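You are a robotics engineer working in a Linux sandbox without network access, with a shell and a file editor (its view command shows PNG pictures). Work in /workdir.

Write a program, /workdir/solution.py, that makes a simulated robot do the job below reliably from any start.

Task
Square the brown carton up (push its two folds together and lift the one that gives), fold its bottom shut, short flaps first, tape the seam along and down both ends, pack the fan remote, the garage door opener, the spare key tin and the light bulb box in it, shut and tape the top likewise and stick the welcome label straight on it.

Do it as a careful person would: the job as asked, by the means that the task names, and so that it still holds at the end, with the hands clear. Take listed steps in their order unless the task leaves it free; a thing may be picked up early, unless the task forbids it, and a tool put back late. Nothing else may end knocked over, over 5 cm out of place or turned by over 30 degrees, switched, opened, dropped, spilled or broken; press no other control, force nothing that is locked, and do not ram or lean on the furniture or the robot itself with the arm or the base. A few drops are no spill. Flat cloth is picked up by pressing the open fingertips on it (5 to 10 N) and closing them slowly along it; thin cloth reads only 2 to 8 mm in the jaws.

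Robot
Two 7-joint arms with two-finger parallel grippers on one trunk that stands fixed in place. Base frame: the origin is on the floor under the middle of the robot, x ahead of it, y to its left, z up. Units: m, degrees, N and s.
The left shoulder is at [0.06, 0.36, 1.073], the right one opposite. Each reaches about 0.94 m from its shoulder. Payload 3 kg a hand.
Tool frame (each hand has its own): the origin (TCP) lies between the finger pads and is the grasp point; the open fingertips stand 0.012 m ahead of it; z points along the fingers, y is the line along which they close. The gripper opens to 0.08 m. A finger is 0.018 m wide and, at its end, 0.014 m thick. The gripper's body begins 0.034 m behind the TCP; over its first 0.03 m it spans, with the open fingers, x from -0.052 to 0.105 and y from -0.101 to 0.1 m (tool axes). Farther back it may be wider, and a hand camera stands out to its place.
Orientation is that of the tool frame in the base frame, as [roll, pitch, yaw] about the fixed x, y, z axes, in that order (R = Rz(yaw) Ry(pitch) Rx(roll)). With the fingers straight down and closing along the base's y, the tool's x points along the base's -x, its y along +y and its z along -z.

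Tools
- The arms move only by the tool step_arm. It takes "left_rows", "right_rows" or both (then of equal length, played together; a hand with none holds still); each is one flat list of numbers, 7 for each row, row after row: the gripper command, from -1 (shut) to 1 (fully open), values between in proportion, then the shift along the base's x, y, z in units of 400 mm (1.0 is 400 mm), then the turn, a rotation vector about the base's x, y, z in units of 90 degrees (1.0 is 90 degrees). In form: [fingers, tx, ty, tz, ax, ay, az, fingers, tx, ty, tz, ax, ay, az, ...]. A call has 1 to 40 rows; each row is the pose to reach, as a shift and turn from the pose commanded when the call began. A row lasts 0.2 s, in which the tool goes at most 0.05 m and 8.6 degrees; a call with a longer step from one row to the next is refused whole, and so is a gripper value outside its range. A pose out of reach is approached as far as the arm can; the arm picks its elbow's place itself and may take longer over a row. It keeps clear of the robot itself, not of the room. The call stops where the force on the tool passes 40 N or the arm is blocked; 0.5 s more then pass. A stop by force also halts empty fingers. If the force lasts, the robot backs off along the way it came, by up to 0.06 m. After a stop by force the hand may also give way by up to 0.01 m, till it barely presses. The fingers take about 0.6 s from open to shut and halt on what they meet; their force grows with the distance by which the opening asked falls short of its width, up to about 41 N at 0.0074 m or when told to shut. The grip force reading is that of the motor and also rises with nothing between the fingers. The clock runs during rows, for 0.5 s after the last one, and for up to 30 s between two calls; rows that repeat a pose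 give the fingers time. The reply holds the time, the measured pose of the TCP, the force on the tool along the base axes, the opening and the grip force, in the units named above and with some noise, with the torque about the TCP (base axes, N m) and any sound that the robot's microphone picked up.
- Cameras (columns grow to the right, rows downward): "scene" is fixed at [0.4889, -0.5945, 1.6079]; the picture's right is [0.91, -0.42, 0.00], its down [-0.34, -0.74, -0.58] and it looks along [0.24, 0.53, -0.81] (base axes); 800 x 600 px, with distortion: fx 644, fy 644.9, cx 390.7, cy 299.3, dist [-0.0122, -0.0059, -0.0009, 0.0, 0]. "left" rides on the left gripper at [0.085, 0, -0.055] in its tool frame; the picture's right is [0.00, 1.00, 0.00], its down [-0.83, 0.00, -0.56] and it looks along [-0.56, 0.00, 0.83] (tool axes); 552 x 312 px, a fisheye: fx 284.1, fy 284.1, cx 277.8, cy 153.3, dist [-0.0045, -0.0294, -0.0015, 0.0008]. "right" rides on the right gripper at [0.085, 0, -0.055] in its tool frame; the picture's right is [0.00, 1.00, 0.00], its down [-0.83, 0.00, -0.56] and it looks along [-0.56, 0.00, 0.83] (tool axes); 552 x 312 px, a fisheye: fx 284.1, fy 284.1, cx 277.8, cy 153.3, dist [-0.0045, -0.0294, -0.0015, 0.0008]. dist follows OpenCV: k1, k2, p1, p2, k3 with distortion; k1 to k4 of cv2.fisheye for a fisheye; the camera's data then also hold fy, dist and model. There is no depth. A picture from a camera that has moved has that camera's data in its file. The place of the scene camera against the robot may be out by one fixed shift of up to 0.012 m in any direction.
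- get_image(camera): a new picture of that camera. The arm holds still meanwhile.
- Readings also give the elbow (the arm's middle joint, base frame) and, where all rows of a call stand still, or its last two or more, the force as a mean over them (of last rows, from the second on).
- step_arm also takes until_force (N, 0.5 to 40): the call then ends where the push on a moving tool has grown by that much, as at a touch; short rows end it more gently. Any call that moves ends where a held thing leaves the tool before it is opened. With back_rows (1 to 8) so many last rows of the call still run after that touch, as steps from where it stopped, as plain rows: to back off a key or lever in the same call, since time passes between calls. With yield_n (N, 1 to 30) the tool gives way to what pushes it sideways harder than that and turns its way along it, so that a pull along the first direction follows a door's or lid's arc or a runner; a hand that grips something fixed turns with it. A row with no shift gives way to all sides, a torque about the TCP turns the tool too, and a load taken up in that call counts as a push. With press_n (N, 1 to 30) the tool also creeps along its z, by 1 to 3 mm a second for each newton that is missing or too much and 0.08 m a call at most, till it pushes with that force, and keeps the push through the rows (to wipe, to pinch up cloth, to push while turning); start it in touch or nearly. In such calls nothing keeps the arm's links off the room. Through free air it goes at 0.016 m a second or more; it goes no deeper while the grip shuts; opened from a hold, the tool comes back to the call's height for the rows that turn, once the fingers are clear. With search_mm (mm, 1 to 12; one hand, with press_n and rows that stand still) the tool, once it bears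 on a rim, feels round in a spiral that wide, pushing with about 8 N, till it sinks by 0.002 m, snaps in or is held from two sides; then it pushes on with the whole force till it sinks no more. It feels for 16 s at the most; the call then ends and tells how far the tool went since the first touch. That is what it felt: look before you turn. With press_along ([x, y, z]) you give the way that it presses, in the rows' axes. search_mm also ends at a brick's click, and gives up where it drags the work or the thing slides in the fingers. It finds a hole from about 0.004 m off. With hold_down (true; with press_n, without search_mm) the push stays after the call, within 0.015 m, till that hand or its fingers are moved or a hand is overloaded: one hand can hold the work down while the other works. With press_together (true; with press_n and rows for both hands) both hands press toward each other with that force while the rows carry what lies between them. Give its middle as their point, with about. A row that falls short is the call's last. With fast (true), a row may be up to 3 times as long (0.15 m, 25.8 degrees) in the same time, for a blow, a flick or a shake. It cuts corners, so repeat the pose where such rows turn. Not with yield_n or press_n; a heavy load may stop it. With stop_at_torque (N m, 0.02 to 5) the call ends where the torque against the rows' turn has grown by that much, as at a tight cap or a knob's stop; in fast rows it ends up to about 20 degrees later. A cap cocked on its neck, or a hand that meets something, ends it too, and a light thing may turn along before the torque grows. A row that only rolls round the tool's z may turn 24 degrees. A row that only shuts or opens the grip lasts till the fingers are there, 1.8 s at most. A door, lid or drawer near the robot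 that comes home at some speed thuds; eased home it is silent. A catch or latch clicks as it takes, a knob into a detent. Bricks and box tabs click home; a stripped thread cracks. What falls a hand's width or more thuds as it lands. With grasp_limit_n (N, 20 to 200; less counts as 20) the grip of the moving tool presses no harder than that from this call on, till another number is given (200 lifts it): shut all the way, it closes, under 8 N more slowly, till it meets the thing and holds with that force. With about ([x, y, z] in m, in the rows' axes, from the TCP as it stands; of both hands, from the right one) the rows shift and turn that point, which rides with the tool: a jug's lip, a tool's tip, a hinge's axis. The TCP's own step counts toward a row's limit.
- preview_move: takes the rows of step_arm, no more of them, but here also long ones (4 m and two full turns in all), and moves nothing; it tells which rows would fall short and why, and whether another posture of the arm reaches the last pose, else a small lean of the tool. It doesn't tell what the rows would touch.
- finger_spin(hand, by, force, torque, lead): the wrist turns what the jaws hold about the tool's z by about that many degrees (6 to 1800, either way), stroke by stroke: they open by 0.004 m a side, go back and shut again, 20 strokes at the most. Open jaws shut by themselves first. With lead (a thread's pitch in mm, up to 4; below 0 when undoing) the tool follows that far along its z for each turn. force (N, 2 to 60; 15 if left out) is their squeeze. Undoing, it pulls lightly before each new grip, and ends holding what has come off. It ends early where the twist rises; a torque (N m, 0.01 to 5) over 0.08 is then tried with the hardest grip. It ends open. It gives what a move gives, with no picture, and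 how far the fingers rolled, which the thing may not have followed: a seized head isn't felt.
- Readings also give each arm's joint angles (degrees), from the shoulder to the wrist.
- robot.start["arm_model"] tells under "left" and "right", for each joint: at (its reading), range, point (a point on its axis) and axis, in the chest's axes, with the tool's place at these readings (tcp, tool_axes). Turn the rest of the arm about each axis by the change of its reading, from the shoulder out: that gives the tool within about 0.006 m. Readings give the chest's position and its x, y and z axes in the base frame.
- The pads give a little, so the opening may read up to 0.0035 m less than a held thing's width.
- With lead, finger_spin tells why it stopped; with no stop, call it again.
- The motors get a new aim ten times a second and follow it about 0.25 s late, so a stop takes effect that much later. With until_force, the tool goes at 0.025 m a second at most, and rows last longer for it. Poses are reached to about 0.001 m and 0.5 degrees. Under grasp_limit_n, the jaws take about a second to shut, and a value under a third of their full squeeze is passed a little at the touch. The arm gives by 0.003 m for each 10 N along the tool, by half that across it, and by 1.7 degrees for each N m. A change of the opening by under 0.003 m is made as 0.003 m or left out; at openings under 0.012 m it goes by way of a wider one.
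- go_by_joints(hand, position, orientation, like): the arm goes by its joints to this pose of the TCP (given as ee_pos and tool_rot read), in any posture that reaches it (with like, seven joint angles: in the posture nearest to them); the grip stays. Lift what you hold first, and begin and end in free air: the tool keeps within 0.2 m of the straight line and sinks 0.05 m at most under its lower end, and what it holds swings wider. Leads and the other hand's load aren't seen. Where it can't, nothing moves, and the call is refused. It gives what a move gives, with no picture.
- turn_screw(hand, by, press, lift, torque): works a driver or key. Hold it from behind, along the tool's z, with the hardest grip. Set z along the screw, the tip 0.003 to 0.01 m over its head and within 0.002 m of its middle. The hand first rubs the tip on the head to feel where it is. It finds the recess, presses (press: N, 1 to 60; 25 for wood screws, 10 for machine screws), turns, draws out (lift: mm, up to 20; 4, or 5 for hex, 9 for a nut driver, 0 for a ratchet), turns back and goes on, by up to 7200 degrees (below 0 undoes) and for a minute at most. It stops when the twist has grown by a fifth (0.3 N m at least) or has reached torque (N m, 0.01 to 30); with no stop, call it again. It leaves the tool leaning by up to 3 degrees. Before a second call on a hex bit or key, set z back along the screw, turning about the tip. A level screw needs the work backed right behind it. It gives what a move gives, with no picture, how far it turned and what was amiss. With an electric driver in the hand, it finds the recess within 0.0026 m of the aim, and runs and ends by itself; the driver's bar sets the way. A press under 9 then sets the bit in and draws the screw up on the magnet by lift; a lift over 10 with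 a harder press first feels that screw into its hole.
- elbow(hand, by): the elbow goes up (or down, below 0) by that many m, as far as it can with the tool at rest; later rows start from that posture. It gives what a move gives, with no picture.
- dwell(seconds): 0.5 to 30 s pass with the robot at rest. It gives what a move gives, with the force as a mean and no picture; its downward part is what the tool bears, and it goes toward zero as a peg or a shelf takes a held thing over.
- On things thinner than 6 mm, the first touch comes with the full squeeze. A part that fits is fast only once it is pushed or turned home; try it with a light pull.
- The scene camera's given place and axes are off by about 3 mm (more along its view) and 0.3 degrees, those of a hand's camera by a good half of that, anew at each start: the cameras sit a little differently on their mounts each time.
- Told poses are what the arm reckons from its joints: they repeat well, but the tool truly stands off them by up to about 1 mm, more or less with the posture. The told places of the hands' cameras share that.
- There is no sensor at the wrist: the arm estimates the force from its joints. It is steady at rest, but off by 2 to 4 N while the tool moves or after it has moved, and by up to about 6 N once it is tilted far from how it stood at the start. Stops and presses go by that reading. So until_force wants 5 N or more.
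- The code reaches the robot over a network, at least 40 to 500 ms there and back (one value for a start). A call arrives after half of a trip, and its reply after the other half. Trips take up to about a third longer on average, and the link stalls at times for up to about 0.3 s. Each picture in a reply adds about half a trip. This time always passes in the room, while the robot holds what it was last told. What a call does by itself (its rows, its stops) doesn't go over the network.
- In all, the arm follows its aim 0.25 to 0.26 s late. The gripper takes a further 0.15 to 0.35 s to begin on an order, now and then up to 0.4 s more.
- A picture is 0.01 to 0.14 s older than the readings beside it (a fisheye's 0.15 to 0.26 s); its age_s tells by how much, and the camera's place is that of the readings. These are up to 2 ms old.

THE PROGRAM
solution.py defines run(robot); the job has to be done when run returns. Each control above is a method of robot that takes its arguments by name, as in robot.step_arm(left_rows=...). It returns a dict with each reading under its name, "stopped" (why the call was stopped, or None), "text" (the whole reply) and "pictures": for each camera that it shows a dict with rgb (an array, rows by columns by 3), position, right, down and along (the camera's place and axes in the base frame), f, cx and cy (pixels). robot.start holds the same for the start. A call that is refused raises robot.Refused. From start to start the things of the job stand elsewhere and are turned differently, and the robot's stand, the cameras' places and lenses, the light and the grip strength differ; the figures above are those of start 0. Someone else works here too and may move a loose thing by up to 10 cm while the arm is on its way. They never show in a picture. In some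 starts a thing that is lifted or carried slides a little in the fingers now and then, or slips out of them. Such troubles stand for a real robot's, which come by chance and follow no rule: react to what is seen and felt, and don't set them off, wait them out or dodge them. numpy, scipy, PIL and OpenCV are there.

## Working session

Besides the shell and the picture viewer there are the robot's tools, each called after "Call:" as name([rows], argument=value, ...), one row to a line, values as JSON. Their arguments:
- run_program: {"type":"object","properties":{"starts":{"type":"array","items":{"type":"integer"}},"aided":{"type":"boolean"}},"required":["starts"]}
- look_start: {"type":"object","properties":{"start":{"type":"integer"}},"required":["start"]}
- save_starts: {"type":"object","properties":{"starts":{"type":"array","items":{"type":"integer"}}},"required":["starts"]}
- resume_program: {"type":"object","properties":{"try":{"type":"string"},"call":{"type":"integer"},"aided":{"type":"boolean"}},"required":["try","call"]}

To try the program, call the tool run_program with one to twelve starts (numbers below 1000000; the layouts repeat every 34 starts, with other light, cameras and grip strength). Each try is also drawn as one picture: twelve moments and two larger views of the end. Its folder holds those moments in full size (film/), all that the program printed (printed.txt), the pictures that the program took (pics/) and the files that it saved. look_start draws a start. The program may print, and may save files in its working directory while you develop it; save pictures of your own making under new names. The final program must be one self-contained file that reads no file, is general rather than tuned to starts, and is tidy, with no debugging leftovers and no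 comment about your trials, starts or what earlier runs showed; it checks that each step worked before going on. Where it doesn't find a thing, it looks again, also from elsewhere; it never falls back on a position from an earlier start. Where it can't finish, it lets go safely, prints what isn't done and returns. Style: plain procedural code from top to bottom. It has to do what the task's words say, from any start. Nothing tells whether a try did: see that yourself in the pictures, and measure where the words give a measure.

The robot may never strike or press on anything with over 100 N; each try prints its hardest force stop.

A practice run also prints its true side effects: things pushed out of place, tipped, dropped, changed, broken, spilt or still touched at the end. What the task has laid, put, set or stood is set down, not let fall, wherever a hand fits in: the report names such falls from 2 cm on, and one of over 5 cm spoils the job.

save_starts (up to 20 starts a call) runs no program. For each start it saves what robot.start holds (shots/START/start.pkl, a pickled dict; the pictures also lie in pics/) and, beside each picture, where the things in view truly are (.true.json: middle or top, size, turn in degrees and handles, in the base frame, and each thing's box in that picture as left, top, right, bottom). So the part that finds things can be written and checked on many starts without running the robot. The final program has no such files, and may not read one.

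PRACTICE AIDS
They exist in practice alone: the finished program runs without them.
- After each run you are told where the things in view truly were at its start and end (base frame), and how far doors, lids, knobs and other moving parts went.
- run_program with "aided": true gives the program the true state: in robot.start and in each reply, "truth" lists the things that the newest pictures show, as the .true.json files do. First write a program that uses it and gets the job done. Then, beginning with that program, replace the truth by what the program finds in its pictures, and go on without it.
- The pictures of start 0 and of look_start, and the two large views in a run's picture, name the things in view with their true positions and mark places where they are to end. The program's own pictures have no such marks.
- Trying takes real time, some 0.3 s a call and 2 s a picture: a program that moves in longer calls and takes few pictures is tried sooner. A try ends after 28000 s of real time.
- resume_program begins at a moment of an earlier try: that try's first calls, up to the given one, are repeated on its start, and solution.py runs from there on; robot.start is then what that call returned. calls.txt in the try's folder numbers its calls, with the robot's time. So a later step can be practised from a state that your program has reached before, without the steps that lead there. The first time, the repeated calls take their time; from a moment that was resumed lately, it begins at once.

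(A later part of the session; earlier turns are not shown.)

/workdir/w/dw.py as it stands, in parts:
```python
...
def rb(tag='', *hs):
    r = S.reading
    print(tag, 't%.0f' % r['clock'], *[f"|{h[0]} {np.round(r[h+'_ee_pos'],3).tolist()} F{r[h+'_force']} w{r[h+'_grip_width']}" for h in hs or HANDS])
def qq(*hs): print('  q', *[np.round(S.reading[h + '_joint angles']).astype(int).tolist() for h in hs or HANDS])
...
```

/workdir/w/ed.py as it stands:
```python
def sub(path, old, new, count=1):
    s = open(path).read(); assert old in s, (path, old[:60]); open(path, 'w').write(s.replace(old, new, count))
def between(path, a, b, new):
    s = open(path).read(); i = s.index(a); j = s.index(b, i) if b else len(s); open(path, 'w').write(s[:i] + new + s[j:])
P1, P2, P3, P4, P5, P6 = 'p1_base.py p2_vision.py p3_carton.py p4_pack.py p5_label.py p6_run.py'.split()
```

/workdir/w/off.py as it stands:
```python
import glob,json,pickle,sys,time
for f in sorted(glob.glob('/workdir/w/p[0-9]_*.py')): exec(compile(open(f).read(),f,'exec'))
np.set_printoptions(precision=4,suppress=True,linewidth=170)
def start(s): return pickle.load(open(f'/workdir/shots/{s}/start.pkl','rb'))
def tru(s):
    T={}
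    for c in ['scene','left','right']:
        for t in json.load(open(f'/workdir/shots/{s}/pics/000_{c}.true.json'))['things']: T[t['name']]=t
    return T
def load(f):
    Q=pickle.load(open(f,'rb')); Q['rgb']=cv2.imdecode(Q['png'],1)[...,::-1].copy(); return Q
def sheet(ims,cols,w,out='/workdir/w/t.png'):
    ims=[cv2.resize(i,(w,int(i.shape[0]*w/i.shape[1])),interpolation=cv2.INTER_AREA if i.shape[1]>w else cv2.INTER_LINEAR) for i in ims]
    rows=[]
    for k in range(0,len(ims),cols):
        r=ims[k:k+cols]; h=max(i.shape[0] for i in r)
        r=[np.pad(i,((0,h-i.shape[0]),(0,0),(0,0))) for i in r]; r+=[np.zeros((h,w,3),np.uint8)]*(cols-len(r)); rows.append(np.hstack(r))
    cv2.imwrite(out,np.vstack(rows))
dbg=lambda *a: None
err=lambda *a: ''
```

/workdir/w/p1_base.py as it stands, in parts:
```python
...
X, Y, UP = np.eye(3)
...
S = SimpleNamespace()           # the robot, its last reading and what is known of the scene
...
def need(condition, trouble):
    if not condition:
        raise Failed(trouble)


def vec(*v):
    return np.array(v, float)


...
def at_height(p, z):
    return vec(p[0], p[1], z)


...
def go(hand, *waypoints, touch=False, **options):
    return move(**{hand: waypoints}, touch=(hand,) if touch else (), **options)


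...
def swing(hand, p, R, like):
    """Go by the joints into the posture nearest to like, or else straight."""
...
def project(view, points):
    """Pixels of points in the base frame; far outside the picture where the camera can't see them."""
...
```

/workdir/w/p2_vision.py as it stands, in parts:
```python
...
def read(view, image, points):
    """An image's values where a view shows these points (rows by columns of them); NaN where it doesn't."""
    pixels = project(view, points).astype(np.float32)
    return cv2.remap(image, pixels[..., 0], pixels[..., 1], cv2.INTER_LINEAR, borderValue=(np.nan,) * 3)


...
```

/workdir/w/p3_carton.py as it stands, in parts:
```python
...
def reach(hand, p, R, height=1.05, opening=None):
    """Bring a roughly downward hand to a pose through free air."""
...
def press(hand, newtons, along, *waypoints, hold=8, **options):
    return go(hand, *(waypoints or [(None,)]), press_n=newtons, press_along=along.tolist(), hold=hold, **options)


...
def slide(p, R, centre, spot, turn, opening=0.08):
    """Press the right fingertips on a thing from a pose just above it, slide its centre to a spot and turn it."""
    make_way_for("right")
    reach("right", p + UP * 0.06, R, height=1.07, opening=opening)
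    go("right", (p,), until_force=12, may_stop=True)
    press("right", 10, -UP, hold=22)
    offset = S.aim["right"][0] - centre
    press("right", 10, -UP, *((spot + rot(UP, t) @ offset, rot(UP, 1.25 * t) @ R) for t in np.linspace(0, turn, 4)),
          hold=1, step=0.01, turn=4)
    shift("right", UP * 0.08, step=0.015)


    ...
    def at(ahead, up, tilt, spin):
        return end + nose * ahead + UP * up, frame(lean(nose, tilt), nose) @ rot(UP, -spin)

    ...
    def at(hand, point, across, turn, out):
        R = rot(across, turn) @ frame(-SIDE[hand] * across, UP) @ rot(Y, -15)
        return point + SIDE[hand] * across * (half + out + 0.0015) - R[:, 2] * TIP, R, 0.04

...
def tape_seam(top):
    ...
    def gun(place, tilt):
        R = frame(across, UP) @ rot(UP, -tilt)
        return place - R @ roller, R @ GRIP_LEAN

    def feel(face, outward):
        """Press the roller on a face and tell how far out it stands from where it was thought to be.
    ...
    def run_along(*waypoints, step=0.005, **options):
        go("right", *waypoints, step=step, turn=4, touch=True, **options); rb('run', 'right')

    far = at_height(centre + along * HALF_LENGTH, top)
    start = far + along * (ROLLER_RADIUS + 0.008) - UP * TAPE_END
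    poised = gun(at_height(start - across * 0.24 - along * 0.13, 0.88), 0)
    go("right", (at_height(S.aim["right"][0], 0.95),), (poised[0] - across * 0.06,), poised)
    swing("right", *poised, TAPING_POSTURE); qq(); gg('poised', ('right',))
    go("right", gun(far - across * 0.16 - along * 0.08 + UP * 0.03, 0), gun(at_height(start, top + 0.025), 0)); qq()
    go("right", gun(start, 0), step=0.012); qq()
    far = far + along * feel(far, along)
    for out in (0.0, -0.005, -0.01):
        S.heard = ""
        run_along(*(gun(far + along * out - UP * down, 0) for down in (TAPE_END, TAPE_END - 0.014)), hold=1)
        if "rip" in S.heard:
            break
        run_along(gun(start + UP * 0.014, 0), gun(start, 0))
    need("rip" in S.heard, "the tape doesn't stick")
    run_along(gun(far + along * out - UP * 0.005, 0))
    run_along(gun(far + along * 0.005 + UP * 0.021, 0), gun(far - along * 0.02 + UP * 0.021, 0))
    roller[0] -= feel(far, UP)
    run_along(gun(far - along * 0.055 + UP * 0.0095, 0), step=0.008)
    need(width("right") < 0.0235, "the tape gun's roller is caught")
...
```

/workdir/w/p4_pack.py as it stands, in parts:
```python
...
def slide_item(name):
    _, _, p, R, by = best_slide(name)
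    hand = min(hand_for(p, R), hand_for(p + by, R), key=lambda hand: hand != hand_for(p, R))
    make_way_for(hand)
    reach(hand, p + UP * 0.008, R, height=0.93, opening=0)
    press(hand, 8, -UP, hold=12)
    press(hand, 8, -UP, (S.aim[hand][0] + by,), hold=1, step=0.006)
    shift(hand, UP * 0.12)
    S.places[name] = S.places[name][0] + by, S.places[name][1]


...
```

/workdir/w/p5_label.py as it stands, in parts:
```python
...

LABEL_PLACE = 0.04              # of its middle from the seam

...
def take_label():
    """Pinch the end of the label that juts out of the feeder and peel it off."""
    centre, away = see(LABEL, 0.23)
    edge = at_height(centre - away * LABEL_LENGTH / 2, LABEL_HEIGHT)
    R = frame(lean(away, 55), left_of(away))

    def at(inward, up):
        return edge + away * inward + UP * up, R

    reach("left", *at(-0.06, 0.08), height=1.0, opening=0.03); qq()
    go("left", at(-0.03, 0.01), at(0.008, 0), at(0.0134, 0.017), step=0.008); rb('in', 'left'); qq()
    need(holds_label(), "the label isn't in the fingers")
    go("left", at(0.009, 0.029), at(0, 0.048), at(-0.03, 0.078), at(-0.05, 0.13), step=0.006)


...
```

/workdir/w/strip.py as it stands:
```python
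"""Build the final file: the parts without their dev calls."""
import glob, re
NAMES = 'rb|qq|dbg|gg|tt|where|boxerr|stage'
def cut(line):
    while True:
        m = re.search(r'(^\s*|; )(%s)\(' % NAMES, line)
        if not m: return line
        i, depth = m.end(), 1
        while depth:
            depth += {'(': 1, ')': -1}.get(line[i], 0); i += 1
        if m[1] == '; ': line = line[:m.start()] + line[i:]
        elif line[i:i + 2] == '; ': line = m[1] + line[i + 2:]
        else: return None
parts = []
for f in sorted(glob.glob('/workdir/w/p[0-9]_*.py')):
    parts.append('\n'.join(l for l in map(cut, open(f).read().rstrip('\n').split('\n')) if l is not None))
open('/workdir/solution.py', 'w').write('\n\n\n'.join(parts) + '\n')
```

```bash
cd /workdir/w; cat > x.py <<'EOF'
from ed import *
sub(P4, """    press(hand, 8, -UP, hold=12)
""", """    press(hand, 8, -UP, hold=12); rb('on', hand); dbg(p)
    need(S.aim[hand][0][2] > p[2] - 0.012, f"the {name} isn't under the fingers")
""")
sub(P3, """    press("right", 10, -UP, hold=22)
""", """    press("right", 10, -UP, hold=22); rb('on', 'right'); dbg(p)
    need(S.aim["right"][0][2] > p[2] - 0.06, "nothing is under the fingers")
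""")
sub(P3, """    for out in (0.0, -0.005, -0.01):
""", """    for out in np.interp(S.reading["right_finger_force"], [20, 28], [-0.008, 0]) - vec(0, 0.005, 0.01):     # a weak grip gives more
""")
sub(P3, """    far = far + along * feel(far, along)
""", """    S.heard = ""
    far = far + along * feel(far, along)
""")
sub(P3, """        S.heard = ""
        run_along(*(gun(far + along * out""", """        run_along(*(gun(far + along * out""")
sub(P5, """    reach("left", *at(-0.06, 0.08), height=1.0, opening=0.03); qq()
    go("left", at(-0.03, 0.01)""", """    go("left", (at_height(S.aim["left"][0], 1.06), None, 0.03))
    swing("left", *at(-0.08, 0.2), PEELING_POSTURE); qq()
    go("left", at(-0.06, 0.08)); qq()
    go("left", at(-0.03, 0.01)""")
sub(P5, "LABEL_PLACE = 0.04 ", "PEELING_POSTURE = (30, 30, -10, 110, -135, 25, 55)\nLABEL_PLACE = 0.04 ")
EOF
PYTHONPATH=. python x.py
cat > s30.py <<'EOF'
exec(open('off.py').read())
import os
from multiprocessing import Pool
def pick(f):
    Q=pickle.load(open(f,'rb')); v=Q['truth'].get('red tape gun')
    if Q['cam']!='right' or not v: return None
    p=Q['poses']['right'][0]
    if v['centre'][2]>.83 or v['centre'][2]<.74 or p[2]<.93: return None
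    px=project(Q,vec(*v['centre']))
    if not (120<px[0]<430 and 40<px[1]<250): return None
    if np.linalg.norm(Q['position']-vec(*v['centre']))>.48: return None
    return f,v['tilt'],tuple(v['centre']),v['yaw']
fs=[f for r in ('09[1-9]','10[0-9]','11[0-9]') for f in sorted(glob.glob(f'/workdir/runs/{r}_*/v*_right.pkl'))]
with Pool(8) as P: L=[x for x in P.map(pick,fs,chunksize=20) if x and x[1]>12]
seen={}
for x in L: seen.setdefault((x[0].split('/')[3],round(x[2][0],2),round(x[2][1],2)),[]).append(x)
L=[y for v in seen.values() for y in v[:3]]
print(len(fs),len(seen),len(L)); pickle.dump(L,open('fallen_set.pkl','wb'))
EOF
nproc; time python s30.py
```

```text
2
2634 102 200
real	0m1.292s
user	0m1.121s
sys	0m0.419s
```

```bash
cd /workdir/w; wc -l p*.py; cat mk.sh; cat sum.sh
```

```text
  249 p1_base.py
  370 p2_vision.py
  835 p3_carton.py
  177 p4_pack.py
   74 p5_label.py
   47 p6_run.py
   16 pv.py
 1768 total
#!/bin/bash
cd /workdir/w; parts=$(ls p[0-9]_*.py)
if [ "$1" = final ]; then python strip.py; else (cat $parts dw.py ${1:-e1.py}; echo "run = guarded(run)") > ../solution.py; fi
python -m pyflakes ../solution.py 2>/dev/null | grep -v redefinition | head; python -c "import ast;ast.parse(open('/workdir/solution.py').read())"
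#!/bin/bash
# short summary of runs matching a prefix
for d in /workdir/runs/$1*; do echo "#### $d ff $(grep -m1 -oE 'ff [0-9.]+' $d/printed.txt)"; grep -v '^\s*$' $d/printed.txt | grep -E "${G:-^===== (4|8|9|10)|^FAILED|STOP|SHORT|!!|Stopped|TAPE|LABEL|HEARD.*(snap|thud)|packed,}" | grep -v 'as much as was asked' | cut -c1-${W:-150} | head -${N:-28}; done
```

```bash
cd /workdir/w; cat p2_vision.py
```

```text
# ---------------------------------------------------------------- colours

# Ranges of log brightness, log red/green and log green/blue, all relative to the table's grey.
TINTS = {
    "grey": ((-0.55, 1.5), (-0.11, 0.11), (-0.12, 0.14)),
    "black": ((-4.0, -0.62), (-0.35, 0.14), (-0.45, 0.14)),
    "slate": ((-0.6, 0.6), (-0.2, -0.02), (-0.3, -0.05)),
    "blue": ((-1.2, 0.3), (-1.2, -0.12), (-1.2, -0.24)),
    "card": ((-2.0, 0.4), (0.105, 0.33), (0.19, 0.55)),
    "tape": ((-1.4, 0.4), (0.24, 0.62), (0.5, 1.1)),
    "red": ((-1.2, 0.5), (0.55, 3.0), (-0.35, 0.35)),
    "yellow": ((-0.8, 0.8), (-0.02, 0.33), (0.55, 3.0)),
    "pale": ((0.0, 1.5), (-0.04, 0.11), (0.26, 0.7)),           # yellow under glare
}


def grid(*axes):
    return np.stack(np.meshgrid(*axes, indexing="ij"), -1)


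def block(low, high, spacing=0.007):
    """Points that fill a block."""
    return grid(*(np.linspace(a, b, 1 + math.ceil((b - a) / spacing)) for a, b in zip(low, high))).reshape(-1, 3)


def read(view, image, points):
    """An image's values where a view shows these points (rows by columns of them); NaN where it doesn't."""
    pixels = project(view, points).astype(np.float32)
    return cv2.remap(image, pixels[..., 0], pixels[..., 1], cv2.INTER_LINEAR, borderValue=(np.nan,) * 3)


def develop(view):
    """Add to a picture its colours relative to the table, and how well each pixel has each tint."""
    rgb = cv2.GaussianBlur(view["rgb"].astype(np.float32), (0, 0), 0.7) + 3
    if view["model"] == "fisheye":
        row, column = (np.indices(rgb.shape[:2]) - vec(view["cy"], view["cx"])[:, None, None]) / view["f"]
        fingers = (row > 0.22 + np.maximum(0, abs(column) - 0.48) * 0.7) & (abs(column) > 0.27 + np.maximum(0, row - 0.45))
        rgb[fingers | (np.hypot(row, column) > 0.97)] = np.nan
    table = np.log(read(view, rgb, grid(np.arange(0.5, 0.85, 0.008), np.arange(-0.9, 0.25, 0.008), [TABLE])[:, :, 0]))
    table = np.median(table[(np.ptp(table, axis=-1) < 0.22) & (table.max(-1) > math.log(60))], 0)
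    logs = np.log(rgb) - table
    plain = ((np.ptp(logs, axis=-1) < 0.15) & (logs.max(-1) > -0.4)).astype(np.float32)[..., None]
    light = cv2.GaussianBlur(np.dstack([np.nan_to_num(logs) * plain, plain]), (0, 0), 25)
    logs -= light[..., :3] / (light[..., 3:] + 0.05)
    view["colour"] = np.exp(logs)
    r, g, b = logs.transpose(2, 0, 1)
    restored = np.where(rgb[..., 0] > 248, np.maximum(r, g + np.minimum(0.2, 0.55 * (g - b))), r)    # red is the first to burn out
    view["bright"] = np.clip(g, -0.2, 0.4)
    for name, ranges in TINTS.items():
        values = np.maximum(np.maximum(restored, g), b), (r if name == "pale" else restored) - g, g - b
        view[name] = np.min([np.clip(np.minimum(value - low, high - value) / soft + 0.5, 0, 1)
                             for value, (low, high), soft in zip(values, ranges, (0.12, 0.04, 0.05))], 0)
    headroom = np.clip(math.log(258) - table[1], 0.05, 0.2)
    view["white"] = np.minimum(view["grey"], np.clip(1.6 * g / headroom - 0.3, 0, 1))
    return view


def tinted(view, tints):
    return np.max([view[tint] for tint in tints.split()], 0)


# ---------------------------------------------------------------- matching shapes

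def square(centre, extent, cell, height):
    span = np.arange(-round(extent / cell), round(extent / cell) + 1) * cell
    return grid(centre[0] + span, centre[1] + span, [height])[:, :, 0]


def match(view, tints, weights, places):
    """The likeliest few places of a thing on a level grid: each as its score, x, y and yaw.

    weights tells for a yaw how much each of the tints counts in the cells around the thing's middle.
    """
    maps = [np.nan_to_num(read(view, tinted(view, tint), places)) for tint in tints]
    peaks, distinct = [], []
    for yaw in range(0, 360, 6):
        score = sum(cv2.matchTemplate(seen, weight.astype(np.float32), cv2.TM_CCORR) for seen, weight in zip(maps, weights(yaw)))
        margin = (len(places) - len(score)) // 2
        i, j = np.unravel_index(score.argmax(), score.shape)
        peaks.append((score[i, j], *places[i + margin, j + margin, :2], yaw))
    for peak in sorted(peaks, reverse=True):
        if all(abs(wrap(peak[3] - other[3], 180)) > 15 or math.dist(peak[1:3], other[1:3]) > 0.015 for other in distinct):
            distinct.append(peak)
    return distinct[:4]


def oblong(length, breadth, along=0.0, across=0.0):
    return lambda u, v: (abs(u - along) < length / 2) & (abs(v - across) < breadth / 2)


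def border(length, breadth, gap, thickness):
    return without(*(oblong(length + 2 * d, breadth + 2 * d) for d in (gap + thickness, gap)))


def dots(radius, alongs, across=0.0):
    return lambda u, v: np.min([np.hypot(u - along, v - across) for along in alongs], 0) < radius


def without(whole, part):
    return lambda u, v: whole(u, v) & ~part(u, v)


def outline(parts):
    """Points on the outline of convex plane parts, as blends of all their corners, and its outward normals there."""
    corners = np.vstack(parts).astype(np.float32)
    starts = np.cumsum([0, *map(len, parts)])
    hulls = [a + cv2.convexHull(corners[a:b], returnPoints=False)[:, 0] for a, b in zip(starts, starts[1:])]
    blends, normals = [], []
    for hull in hulls:
        ring = np.append(hull, hull[0])
        way = np.cumsum([0, *np.linalg.norm(np.diff(corners[ring], axis=0), axis=1)])
        count = max(12, round(way[-1] / 3))
        for k in np.interp((np.arange(count) + 0.5) / count * way[-1], way, range(len(ring))):
            (i, j), share = ring[int(k):int(k) + 2], k % 1
            side = corners[j] - corners[i]
            normal = unit(side)[::-1] * (1, -1)
            outside = (corners[i] + side * share + normal * 2).tolist()
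            if all(cv2.pointPolygonTest(corners[other], outside, False) < 0 for other in hulls):
                blends.append(np.bincount((i, j), (1 - share, share), len(corners)))
                normals.append(normal)
    return np.array(blends), np.array(normals)


def edges(view, tints, lines, offsets):
    """The offset at which each line across an outline leaves the tints (or NaN), and whether the line is in view."""
    profile = read(view, tinted(view, tints), lines)
    steps = np.nan_to_num(cv2.filter2D(profile, -1, np.float32([[1] * 6 + [0] + [-1] * 6]) / 6))[:, 6:-6]
    nearest = (steps * (1 - 0.3 * abs(offsets[6:-6]) / offsets[-7])).argmax(1)
    window = nearest[:, None] + np.arange(2, 11)
    slope = np.take_along_axis((np.gradient(read(view, view["colour"], lines), axis=1) ** 2).sum(-1), window, 1) ** 2 + 1e-12
    edge = (slope * offsets[window]).sum(1) / slope.sum(1)
    return np.where(steps.max(1) > 0.45, edge, np.nan), np.isfinite(profile).all(1)


def fit_outline(view, tints, shape, guess, reaches=(8, 4, 3)):
    """Adjust a shape's parameters till its outline follows the edge of the tints in a view.

    shape gives the corners of its convex parts; reaches are the ranges, in pixels, of the searches for the edge.
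    Returns the parameters and the share of the outline that lies on an edge.
    """
    values = vec(*guess)
    axes = frame(np.vstack(shape(*values)).mean(0) - view["position"], view["right"]) / (view["f"], view["f"], 1)

    def seen(parameters):
        rays = [(part - view["position"]) @ np.linalg.inv(axes).T for part in shape(*parameters)]
        return [ray[:, :2] / np.maximum(ray[:, 2:], 0.03) for ray in rays]

    for reach in reaches:
        corners, (blends, normals) = np.vstack(seen(values)), outline(seen(values))
        offsets = np.arange(-reach - 3, reach + 3.1, 0.5)
        lines = (blends @ corners)[:, None] + normals[:, None] * offsets[:, None]
        edge, in_view = edges(view, tints, view["position"] + lines @ axes.T[:2] + axes[:, 2], offsets)
        found = np.isfinite(edge)
        if found.sum() < 12:
            return values, 0.0
        moves = np.stack([np.vstack(seen(values + step)) - corners for step in np.eye(len(values)) * 1e-4], -1) / 1e-4
        effect = np.einsum("si,sc,cip->sp", normals[found], blends[found], moves, optimize=True)
        effect = np.column_stack([effect, np.ones(len(effect))])        # the last unknown is how far blur swells the outline
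        damping, misses = block_diag(0.02 * np.einsum("cip,ciq->pq", moves, moves), 0.05 * len(effect)), edge[found]
        for scale in np.geomspace(reach, reach / 4, 8):
            weighted = effect.T / (1 + (misses / scale) ** 2)
            change = np.linalg.solve(weighted @ effect + damping, weighted @ edge[found])
            misses = edge[found] - effect @ change
        values = values + change[:-1]
    return values, (abs(misses) < 1.6).sum() / max(in_view.sum(), 0.7 * len(in_view))


def placed(x, y, yaw, *parts):
    return [vec(x, y, 0) + np.reshape(part, (-1, 3)) @ rot(UP, yaw).T for part in parts]


def cuboid(length, breadth, low, high, along=0.0, across=0.0):
    return grid((along - length / 2, along + length / 2), (across - breadth / 2, across + breadth / 2), (low, high))


def disc(radius, height, along, across):
    return [vec(along, across, height) + heading(yaw) * radius for yaw in range(0, 360, 15)]


# ---------------------------------------------------------------- things on the table

FLAT, GUN, LABEL = "flat carton", "tape gun", "welcome label"
TIN, OPENER, REMOTE, BULB = "spare key tin", "garage door opener", "fan remote", "light bulb box"
SIZES = {TIN: vec(0.080, 0.050, 0.024), OPENER: vec(0.070, 0.045, 0.020),
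         REMOTE: vec(0.105, 0.040, 0.020), BULB: vec(0.085, 0.038, 0.038)}
COLOURS = {TIN: "red", OPENER: "black", REMOTE: "white", BULB: "yellow pale"}
LABEL_HEIGHT, LABEL_LENGTH, LABEL_BREADTH = 0.815, 0.114, 0.076
# How the tape gun can come to rest: its roll about its length, and its pitch.
RIGHT_WAY_UP, ON_ITS_BACK = (0, 0), (180, 4)
ON_EDGE_OR_LEANING = (-90, 21), (90, 7), (-90, -25), (-130, 17), (130, 6)
REMOTE_BUTTONS, OPENER_BUTTONS = (-0.018, 0.002, 0.022, 0.042), (-0.015, 0.015)

# To find a thing: patches (tints, weight, region) at a height, within an extent, on cells of some size.
# To place it exactly: parts whose outline is the edge of some tints.
Looks = namedtuple("Looks", "patches height extent cell tints parts")
LOOKS = {
    TIN: Looks([("red", 0.6, border(0.066, 0.034, 0, 0.007)), ("grey", 0.5, oblong(0.06, 0.028)),
                ("red", -0.5, oblong(0.06, 0.028))], 0.764, 0.05, 0.003,
               "grey", [cuboid(0.064, 0.03, 0.764, 0.764)]),
    OPENER: Looks([("black", 0.7, without(oblong(0.068, 0.043), dots(0.014, OPENER_BUTTONS))),
                   ("black", -0.5, border(0.07, 0.045, 0.006, 0.012)), ("black", -0.7, dots(0.008, OPENER_BUTTONS)),
                   ("grey", 0.3, dots(0.008, OPENER_BUTTONS))], 0.76, 0.07, 0.003,
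                  "grey slate", [disc(0.011, 0.761, along, 0) for along in OPENER_BUTTONS]),
    REMOTE: Looks([("slate", 1.0, dots(0.004, REMOTE_BUTTONS, 0.003)),
                   ("slate black", -1.0, without(oblong(0.1, 0.036), dots(0.008, REMOTE_BUTTONS, 0.003))),
                   ("bright", 0.5, oblong(0.1, 0.036)), ("bright", -0.5, border(0.105, 0.04, 0, 0.008))], 0.761, 0.068, 0.002,
                  "slate", [disc(0.0057, 0.761, along, 0.003) for along in REMOTE_BUTTONS]),
    BULB: Looks([("yellow pale", 1.15, oblong(0.085, 0.04)), ("yellow pale", -0.7, border(0.085, 0.04, 0.008, 0.012))],
                0.762, 0.075, 0.003, "yellow pale", [cuboid(0.085, 0.038, TABLE, 0.778)]),
    LABEL: Looks([("grey", 0.4, oblong(0.096, 0.076, -0.009)), ("blue", 0.5, oblong(0.016, 0.07, 0.048)),
                  ("black slate card tape", 0.4, without(oblong(0.1, 0.112, 0.028), oblong(0.116, 0.082)))], 0.816, 0.1, 0.003,
                 "grey", [cuboid(0.096, LABEL_BREADTH, 0.816, 0.816, -0.0095)]),
    GUN: Looks([("red", 0.5, oblong(0.13, 0.02, -0.087, -0.0175)), ("red", 0.5, dots(0.03, [0.038], 0.0095))], 0.785, 0.16, 0.004,
               "red", [cuboid(0.13, 0.021, 0.754, 0.784, -0.088, -0.0175), disc(0.037, 0.795, 0.036, 0.0095)]),
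    FLAT: Looks([("card", 1.0, oblong(0.38, 0.26)), ("card", -1.0, border(0.38, 0.26, 0.005, 0.02))], 0.75, 0.27, 0.006,
                "card", [cuboid(0.375, 0.263, 0.743, 0.751)]),
}


def locate(view, name, near, radius, raised=0.0):
    """A thing's middle and direction, if a view shows it within a radius of a place and raised so far off the table."""
    looks, finds = LOOKS[name], []
    view = {**view, "position": view["position"] - UP * raised}
    cells = square((0, 0), looks.extent, looks.cell, 0)

    def weights(yaw):
        masks = [region(cells @ heading(yaw), cells @ heading(yaw + 90)) for _, _, region in looks.patches]
        return [mask * weight / mask.sum() for mask, (_, weight, _) in zip(masks, looks.patches)]

    places = square(near, looks.extent + radius, looks.cell, looks.height)
    for score, *place in match(view, [tints for tints, _, _ in looks.patches], weights, places):
        (x, y, yaw), quality = fit_outline(view, looks.tints, lambda *at: placed(*at, *looks.parts), place, (5, 3, 3))
        finds.append((score * min(1, quality / 0.8), vec(x, y, 0), heading(yaw)))
    sure, centre, along = max(finds, key=lambda find: find[0])
    dbg('   locate', name, 'sure %.2f' % sure, centre[:2], round(yaw_of(along), 1), err(name, centre, along))
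    if sure < 0.6:
        return locate_fallen(view, name, near, radius) if name in S.handled else None
    if name == GUN:
        S.gun_rest = RIGHT_WAY_UP
    if name in SIZES:
        S.sizes[name] = SIZES[name]
    if name == FLAT:
        slots = [centre - along * 0.03 * way + left_of(along) * np.r_[-0.12:-0.06:0.005, 0.06:0.12:0.005][:, None] for way in (1, -1)]
        darkness = [np.nanmean(read(view, view["colour"], slot[:, None] + along * np.arange(-0.008, 0.009, 0.001)[:, None] + UP * 0.751).min(1))
                    for slot in slots]
        along = along if darkness[0] < darkness[1] else -along
    return centre, along


def gun_model(rest):
    """Points that fill the tape gun as it rests, and the tint of each: 1 for red, 2 for tape, 3 for its side plate."""
    points = block((-0.153, -0.063, -0.029), (0.155, 0.064, 0.027), 0.003)
    u, v, w = points.T
    red = (oblong(0.132, 0.021, -0.087, -0.0175)(u, v) & (abs(w) < 0.015)) | (dots(0.037, [0.038], 0.0095)(u, v) & (w > -0.027))
    strip = (abs(v + 1.5 * u - 0.16) < 0.004) & (abs(u - 0.11) < 0.025)
    tape = (dots(0.054, [0.038], 0.0095)(u, v) | dots(0.013, [0.1425], -0.051)(u, v) | strip) & (abs(w) < 0.024)
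    plate = (u > -0.038) & (v > -0.04 - 0.15 * u) & (v < np.minimum(0.022, 0.073 - 0.85 * u)) & (w < -0.027)
    tints = np.select([red, tape, plate], [1, 2, 3])
    points = points[tints > 0] @ (rot(Y, -rest[1]) @ rot(X, rest[0])).T
    return points + UP * (TABLE - points[:, 2].min()), tints[tints > 0]


def match_model(view, tints, model, near, radius):
    """The likeliest place of a thing, as score, x, y and yaw, by drawing its model as the camera would see it.

    tints tells how much each counts; the model is points and, from 1 on, the number of each one's tint.
    """
    (body, numbers), cell = model, 0.004
    half, height = round((1.2 * np.abs(body[:, :2]).max() + 0.035) / cell), body[:, 2].mean()
    eye = view["position"] - at_height(near, 0)

    def weights(yaw):
        points = body @ rot(UP, yaw).T
        order = np.argsort(points @ (eye - UP * height))
        cast = points + (eye - points) * (height - points[:, 2:]) / (eye[2] - points[:, 2:])
        drawing = np.zeros((2 * half + 1,) * 2)
        drawing[tuple(np.clip(np.rint(cast[order, :2] / cell).astype(int) + half, 0, 2 * half).T)] = numbers[order]
        masks = [(drawing == k + 1).astype(np.float32) for k in range(len(tints))]
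        return [(mask - 0.25 * cv2.dilate(mask, np.ones((9, 9)))) * weight / (mask.sum() + 1) for mask, weight in zip(masks, tints.values())]

    return match(view, tints, weights, square(near, half * cell + radius, cell, height))[0]


def locate_fallen(view, name, near, radius):
    """The middle and direction of the tape gun or of an item, whichever way up it rests."""
    def bounds(size):
        """Of the remote, only the upper face stands out from the table."""
        return size * (-0.5, -0.5, name == REMOTE) + UP * TABLE, size * (0.5, 0.5, 1) + UP * TABLE

    def item_model(size):
        points = block(*bounds(size), 0.003)
        return points, np.ones(len(points))

    if name == GUN:
        tints, model, rests = {"red": 1.0, "tape": 0.5}, gun_model, (RIGHT_WAY_UP, ON_ITS_BACK, *ON_EDGE_OR_LEANING)
    else:
        tints, model = {COLOURS[name]: 1.7}, item_model
        rests = [size for size in SIZES[name][np.array([[0, 1, 2], [0, 2, 1], [1, 2, 0]])] if size[2] < 2.5 * size[1]]
    roughly = max(match_model(view, tints, model(rest), near, radius) for rest in rests[:4])[1:3]
    finds = []
    for rest in rests:
        sure, *place = match_model(view, tints, model(rest), roughly, 0.05)
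        if name != GUN:
            place, quality = fit_outline(view, COLOURS[name], lambda *at: placed(*at, grid(*zip(*bounds(rest)))), place, (5, 3, 3))
            sure *= quality
        finds.append((sure, vec(*place[:2], 0), heading(place[2]), rest))
    sure, centre, along, rest = max(finds, key=lambda find: find[0]); dbg('   fallen', name, np.round([find[0] for find in finds], 2), centre[:2], round(yaw_of(along)), rest, err(name, centre, along))
    if sure < 0.53:
        return None
    if name == GUN:
        S.gun_rest = rest
    else:
        look_alikes = *obstacles(name)[:5], (*S.places[GUN], vec(0.31, 0.13, 0.06))
        if clearance(np.linspace(view["position"], at_height(centre, 0.76), 80), look_alikes) < 0.003:
            return None
        S.sizes[name] = rest
    return centre, along


def share(views, tints, points):
    """How much of these points have the tints, in the view that shows it best."""
    return max(np.nan_to_num(read(view, tinted(view, tints), np.reshape(points, (1, -1, 3)))).mean() for view in views)


# ---------------------------------------------------------------- the carton once it is opened

HALF_LENGTH, HALF_WIDTH = 0.11375, 0.0835
FLAP = 0.082
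BOTTOM_RIM, TOP_RIM = 0.922, 0.843      # height of the long flaps' creases, with that face up


# How far the left and the right long flap are bent at each stage of shutting a face.
STAGES = {"open": (0, 0), "short flaps in": (0, 0), "half creased": (40, 0), "creased": (40, 40), "shut": (90, 90)}


def box_shape(rim, stage):
    """The standing carton by its place and skew, with its flaps as they are at a stage of shutting it."""
    parts = [cuboid(2 * HALF_LENGTH, 2 * HALF_WIDTH - 0.01, TABLE, rim), cuboid(2 * HALF_LENGTH - 0.01, 2 * HALF_WIDTH, TABLE, rim)]
    for side, fold in zip((1, -1), STAGES[stage]):
        parts.append(cuboid(0.216, 0.0035, 0, FLAP) @ rot(X, side * fold).T + (0, side * 0.0815, rim))
        if stage == "open":
            parts.append(cuboid(0.0035, 0.152, rim, rim + FLAP - 0.003, side * 0.112))
    parts[:2] = [np.vstack(parts[:2])]
    return lambda x, y, yaw, skew: placed(x, y, yaw, *(part + part[..., 1:2] * X * sin(skew) for part in parts))


def tube_shape(slant):
    """The carton lying on its side, by the middle of the wall that it lies on and the others' lean beyond a slant."""
    tube = cuboid(2 * HALF_LENGTH, 0.263, 0, 2 * HALF_WIDTH)
    return lambda x, y, yaw, skew: placed(
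        x, y, yaw, tube * (1, 1, cos(slant + skew)) + tube[..., 2:] * X * sin(slant + skew) + UP * TABLE)


def upended_shape(x, y, yaw, skew):
    """The carton with its bottom shut, standing on one end."""
    box = cuboid(0.184, 2 * HALF_WIDTH, TABLE, TABLE + 2 * HALF_LENGTH)
    return placed(x, y, yaw, box + box[..., 1:2] * UP * sin(skew))


def locate_carton(views, shapes, centre, along):
    """Which of the shapes the carton has, with its middle, direction and skew; the search spreads out from a guess."""
    for dx, dy in sorted(itertools.product((0, -0.055, 0.055, -0.11, 0.11), repeat=2), key=np.linalg.norm):
        guess, finds = (centre[0] + dx, centre[1] + dy, yaw_of(along), 0), []
        for number, shape in enumerate(shapes):
            best = max((fit_outline(view, "card tape", shape, guess, (24, 16, 10, 5)) for view in views), key=lambda fit: fit[1])[0]
            values, qualities = map(np.array, zip(*(fit_outline(view, "card tape", shape, best) for view in views)))
            finds.append((qualities.mean() * (np.ptp(values[:, :2], axis=0).max() < 0.02), number, *values.mean(0)))
        quality, number, x, y, yaw, skew = max(finds); dbg('   carton', np.round([find[0] for find in finds], 2))
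        if quality > 0.63:
            return number, vec(x, y, 0), heading(yaw), skew
```

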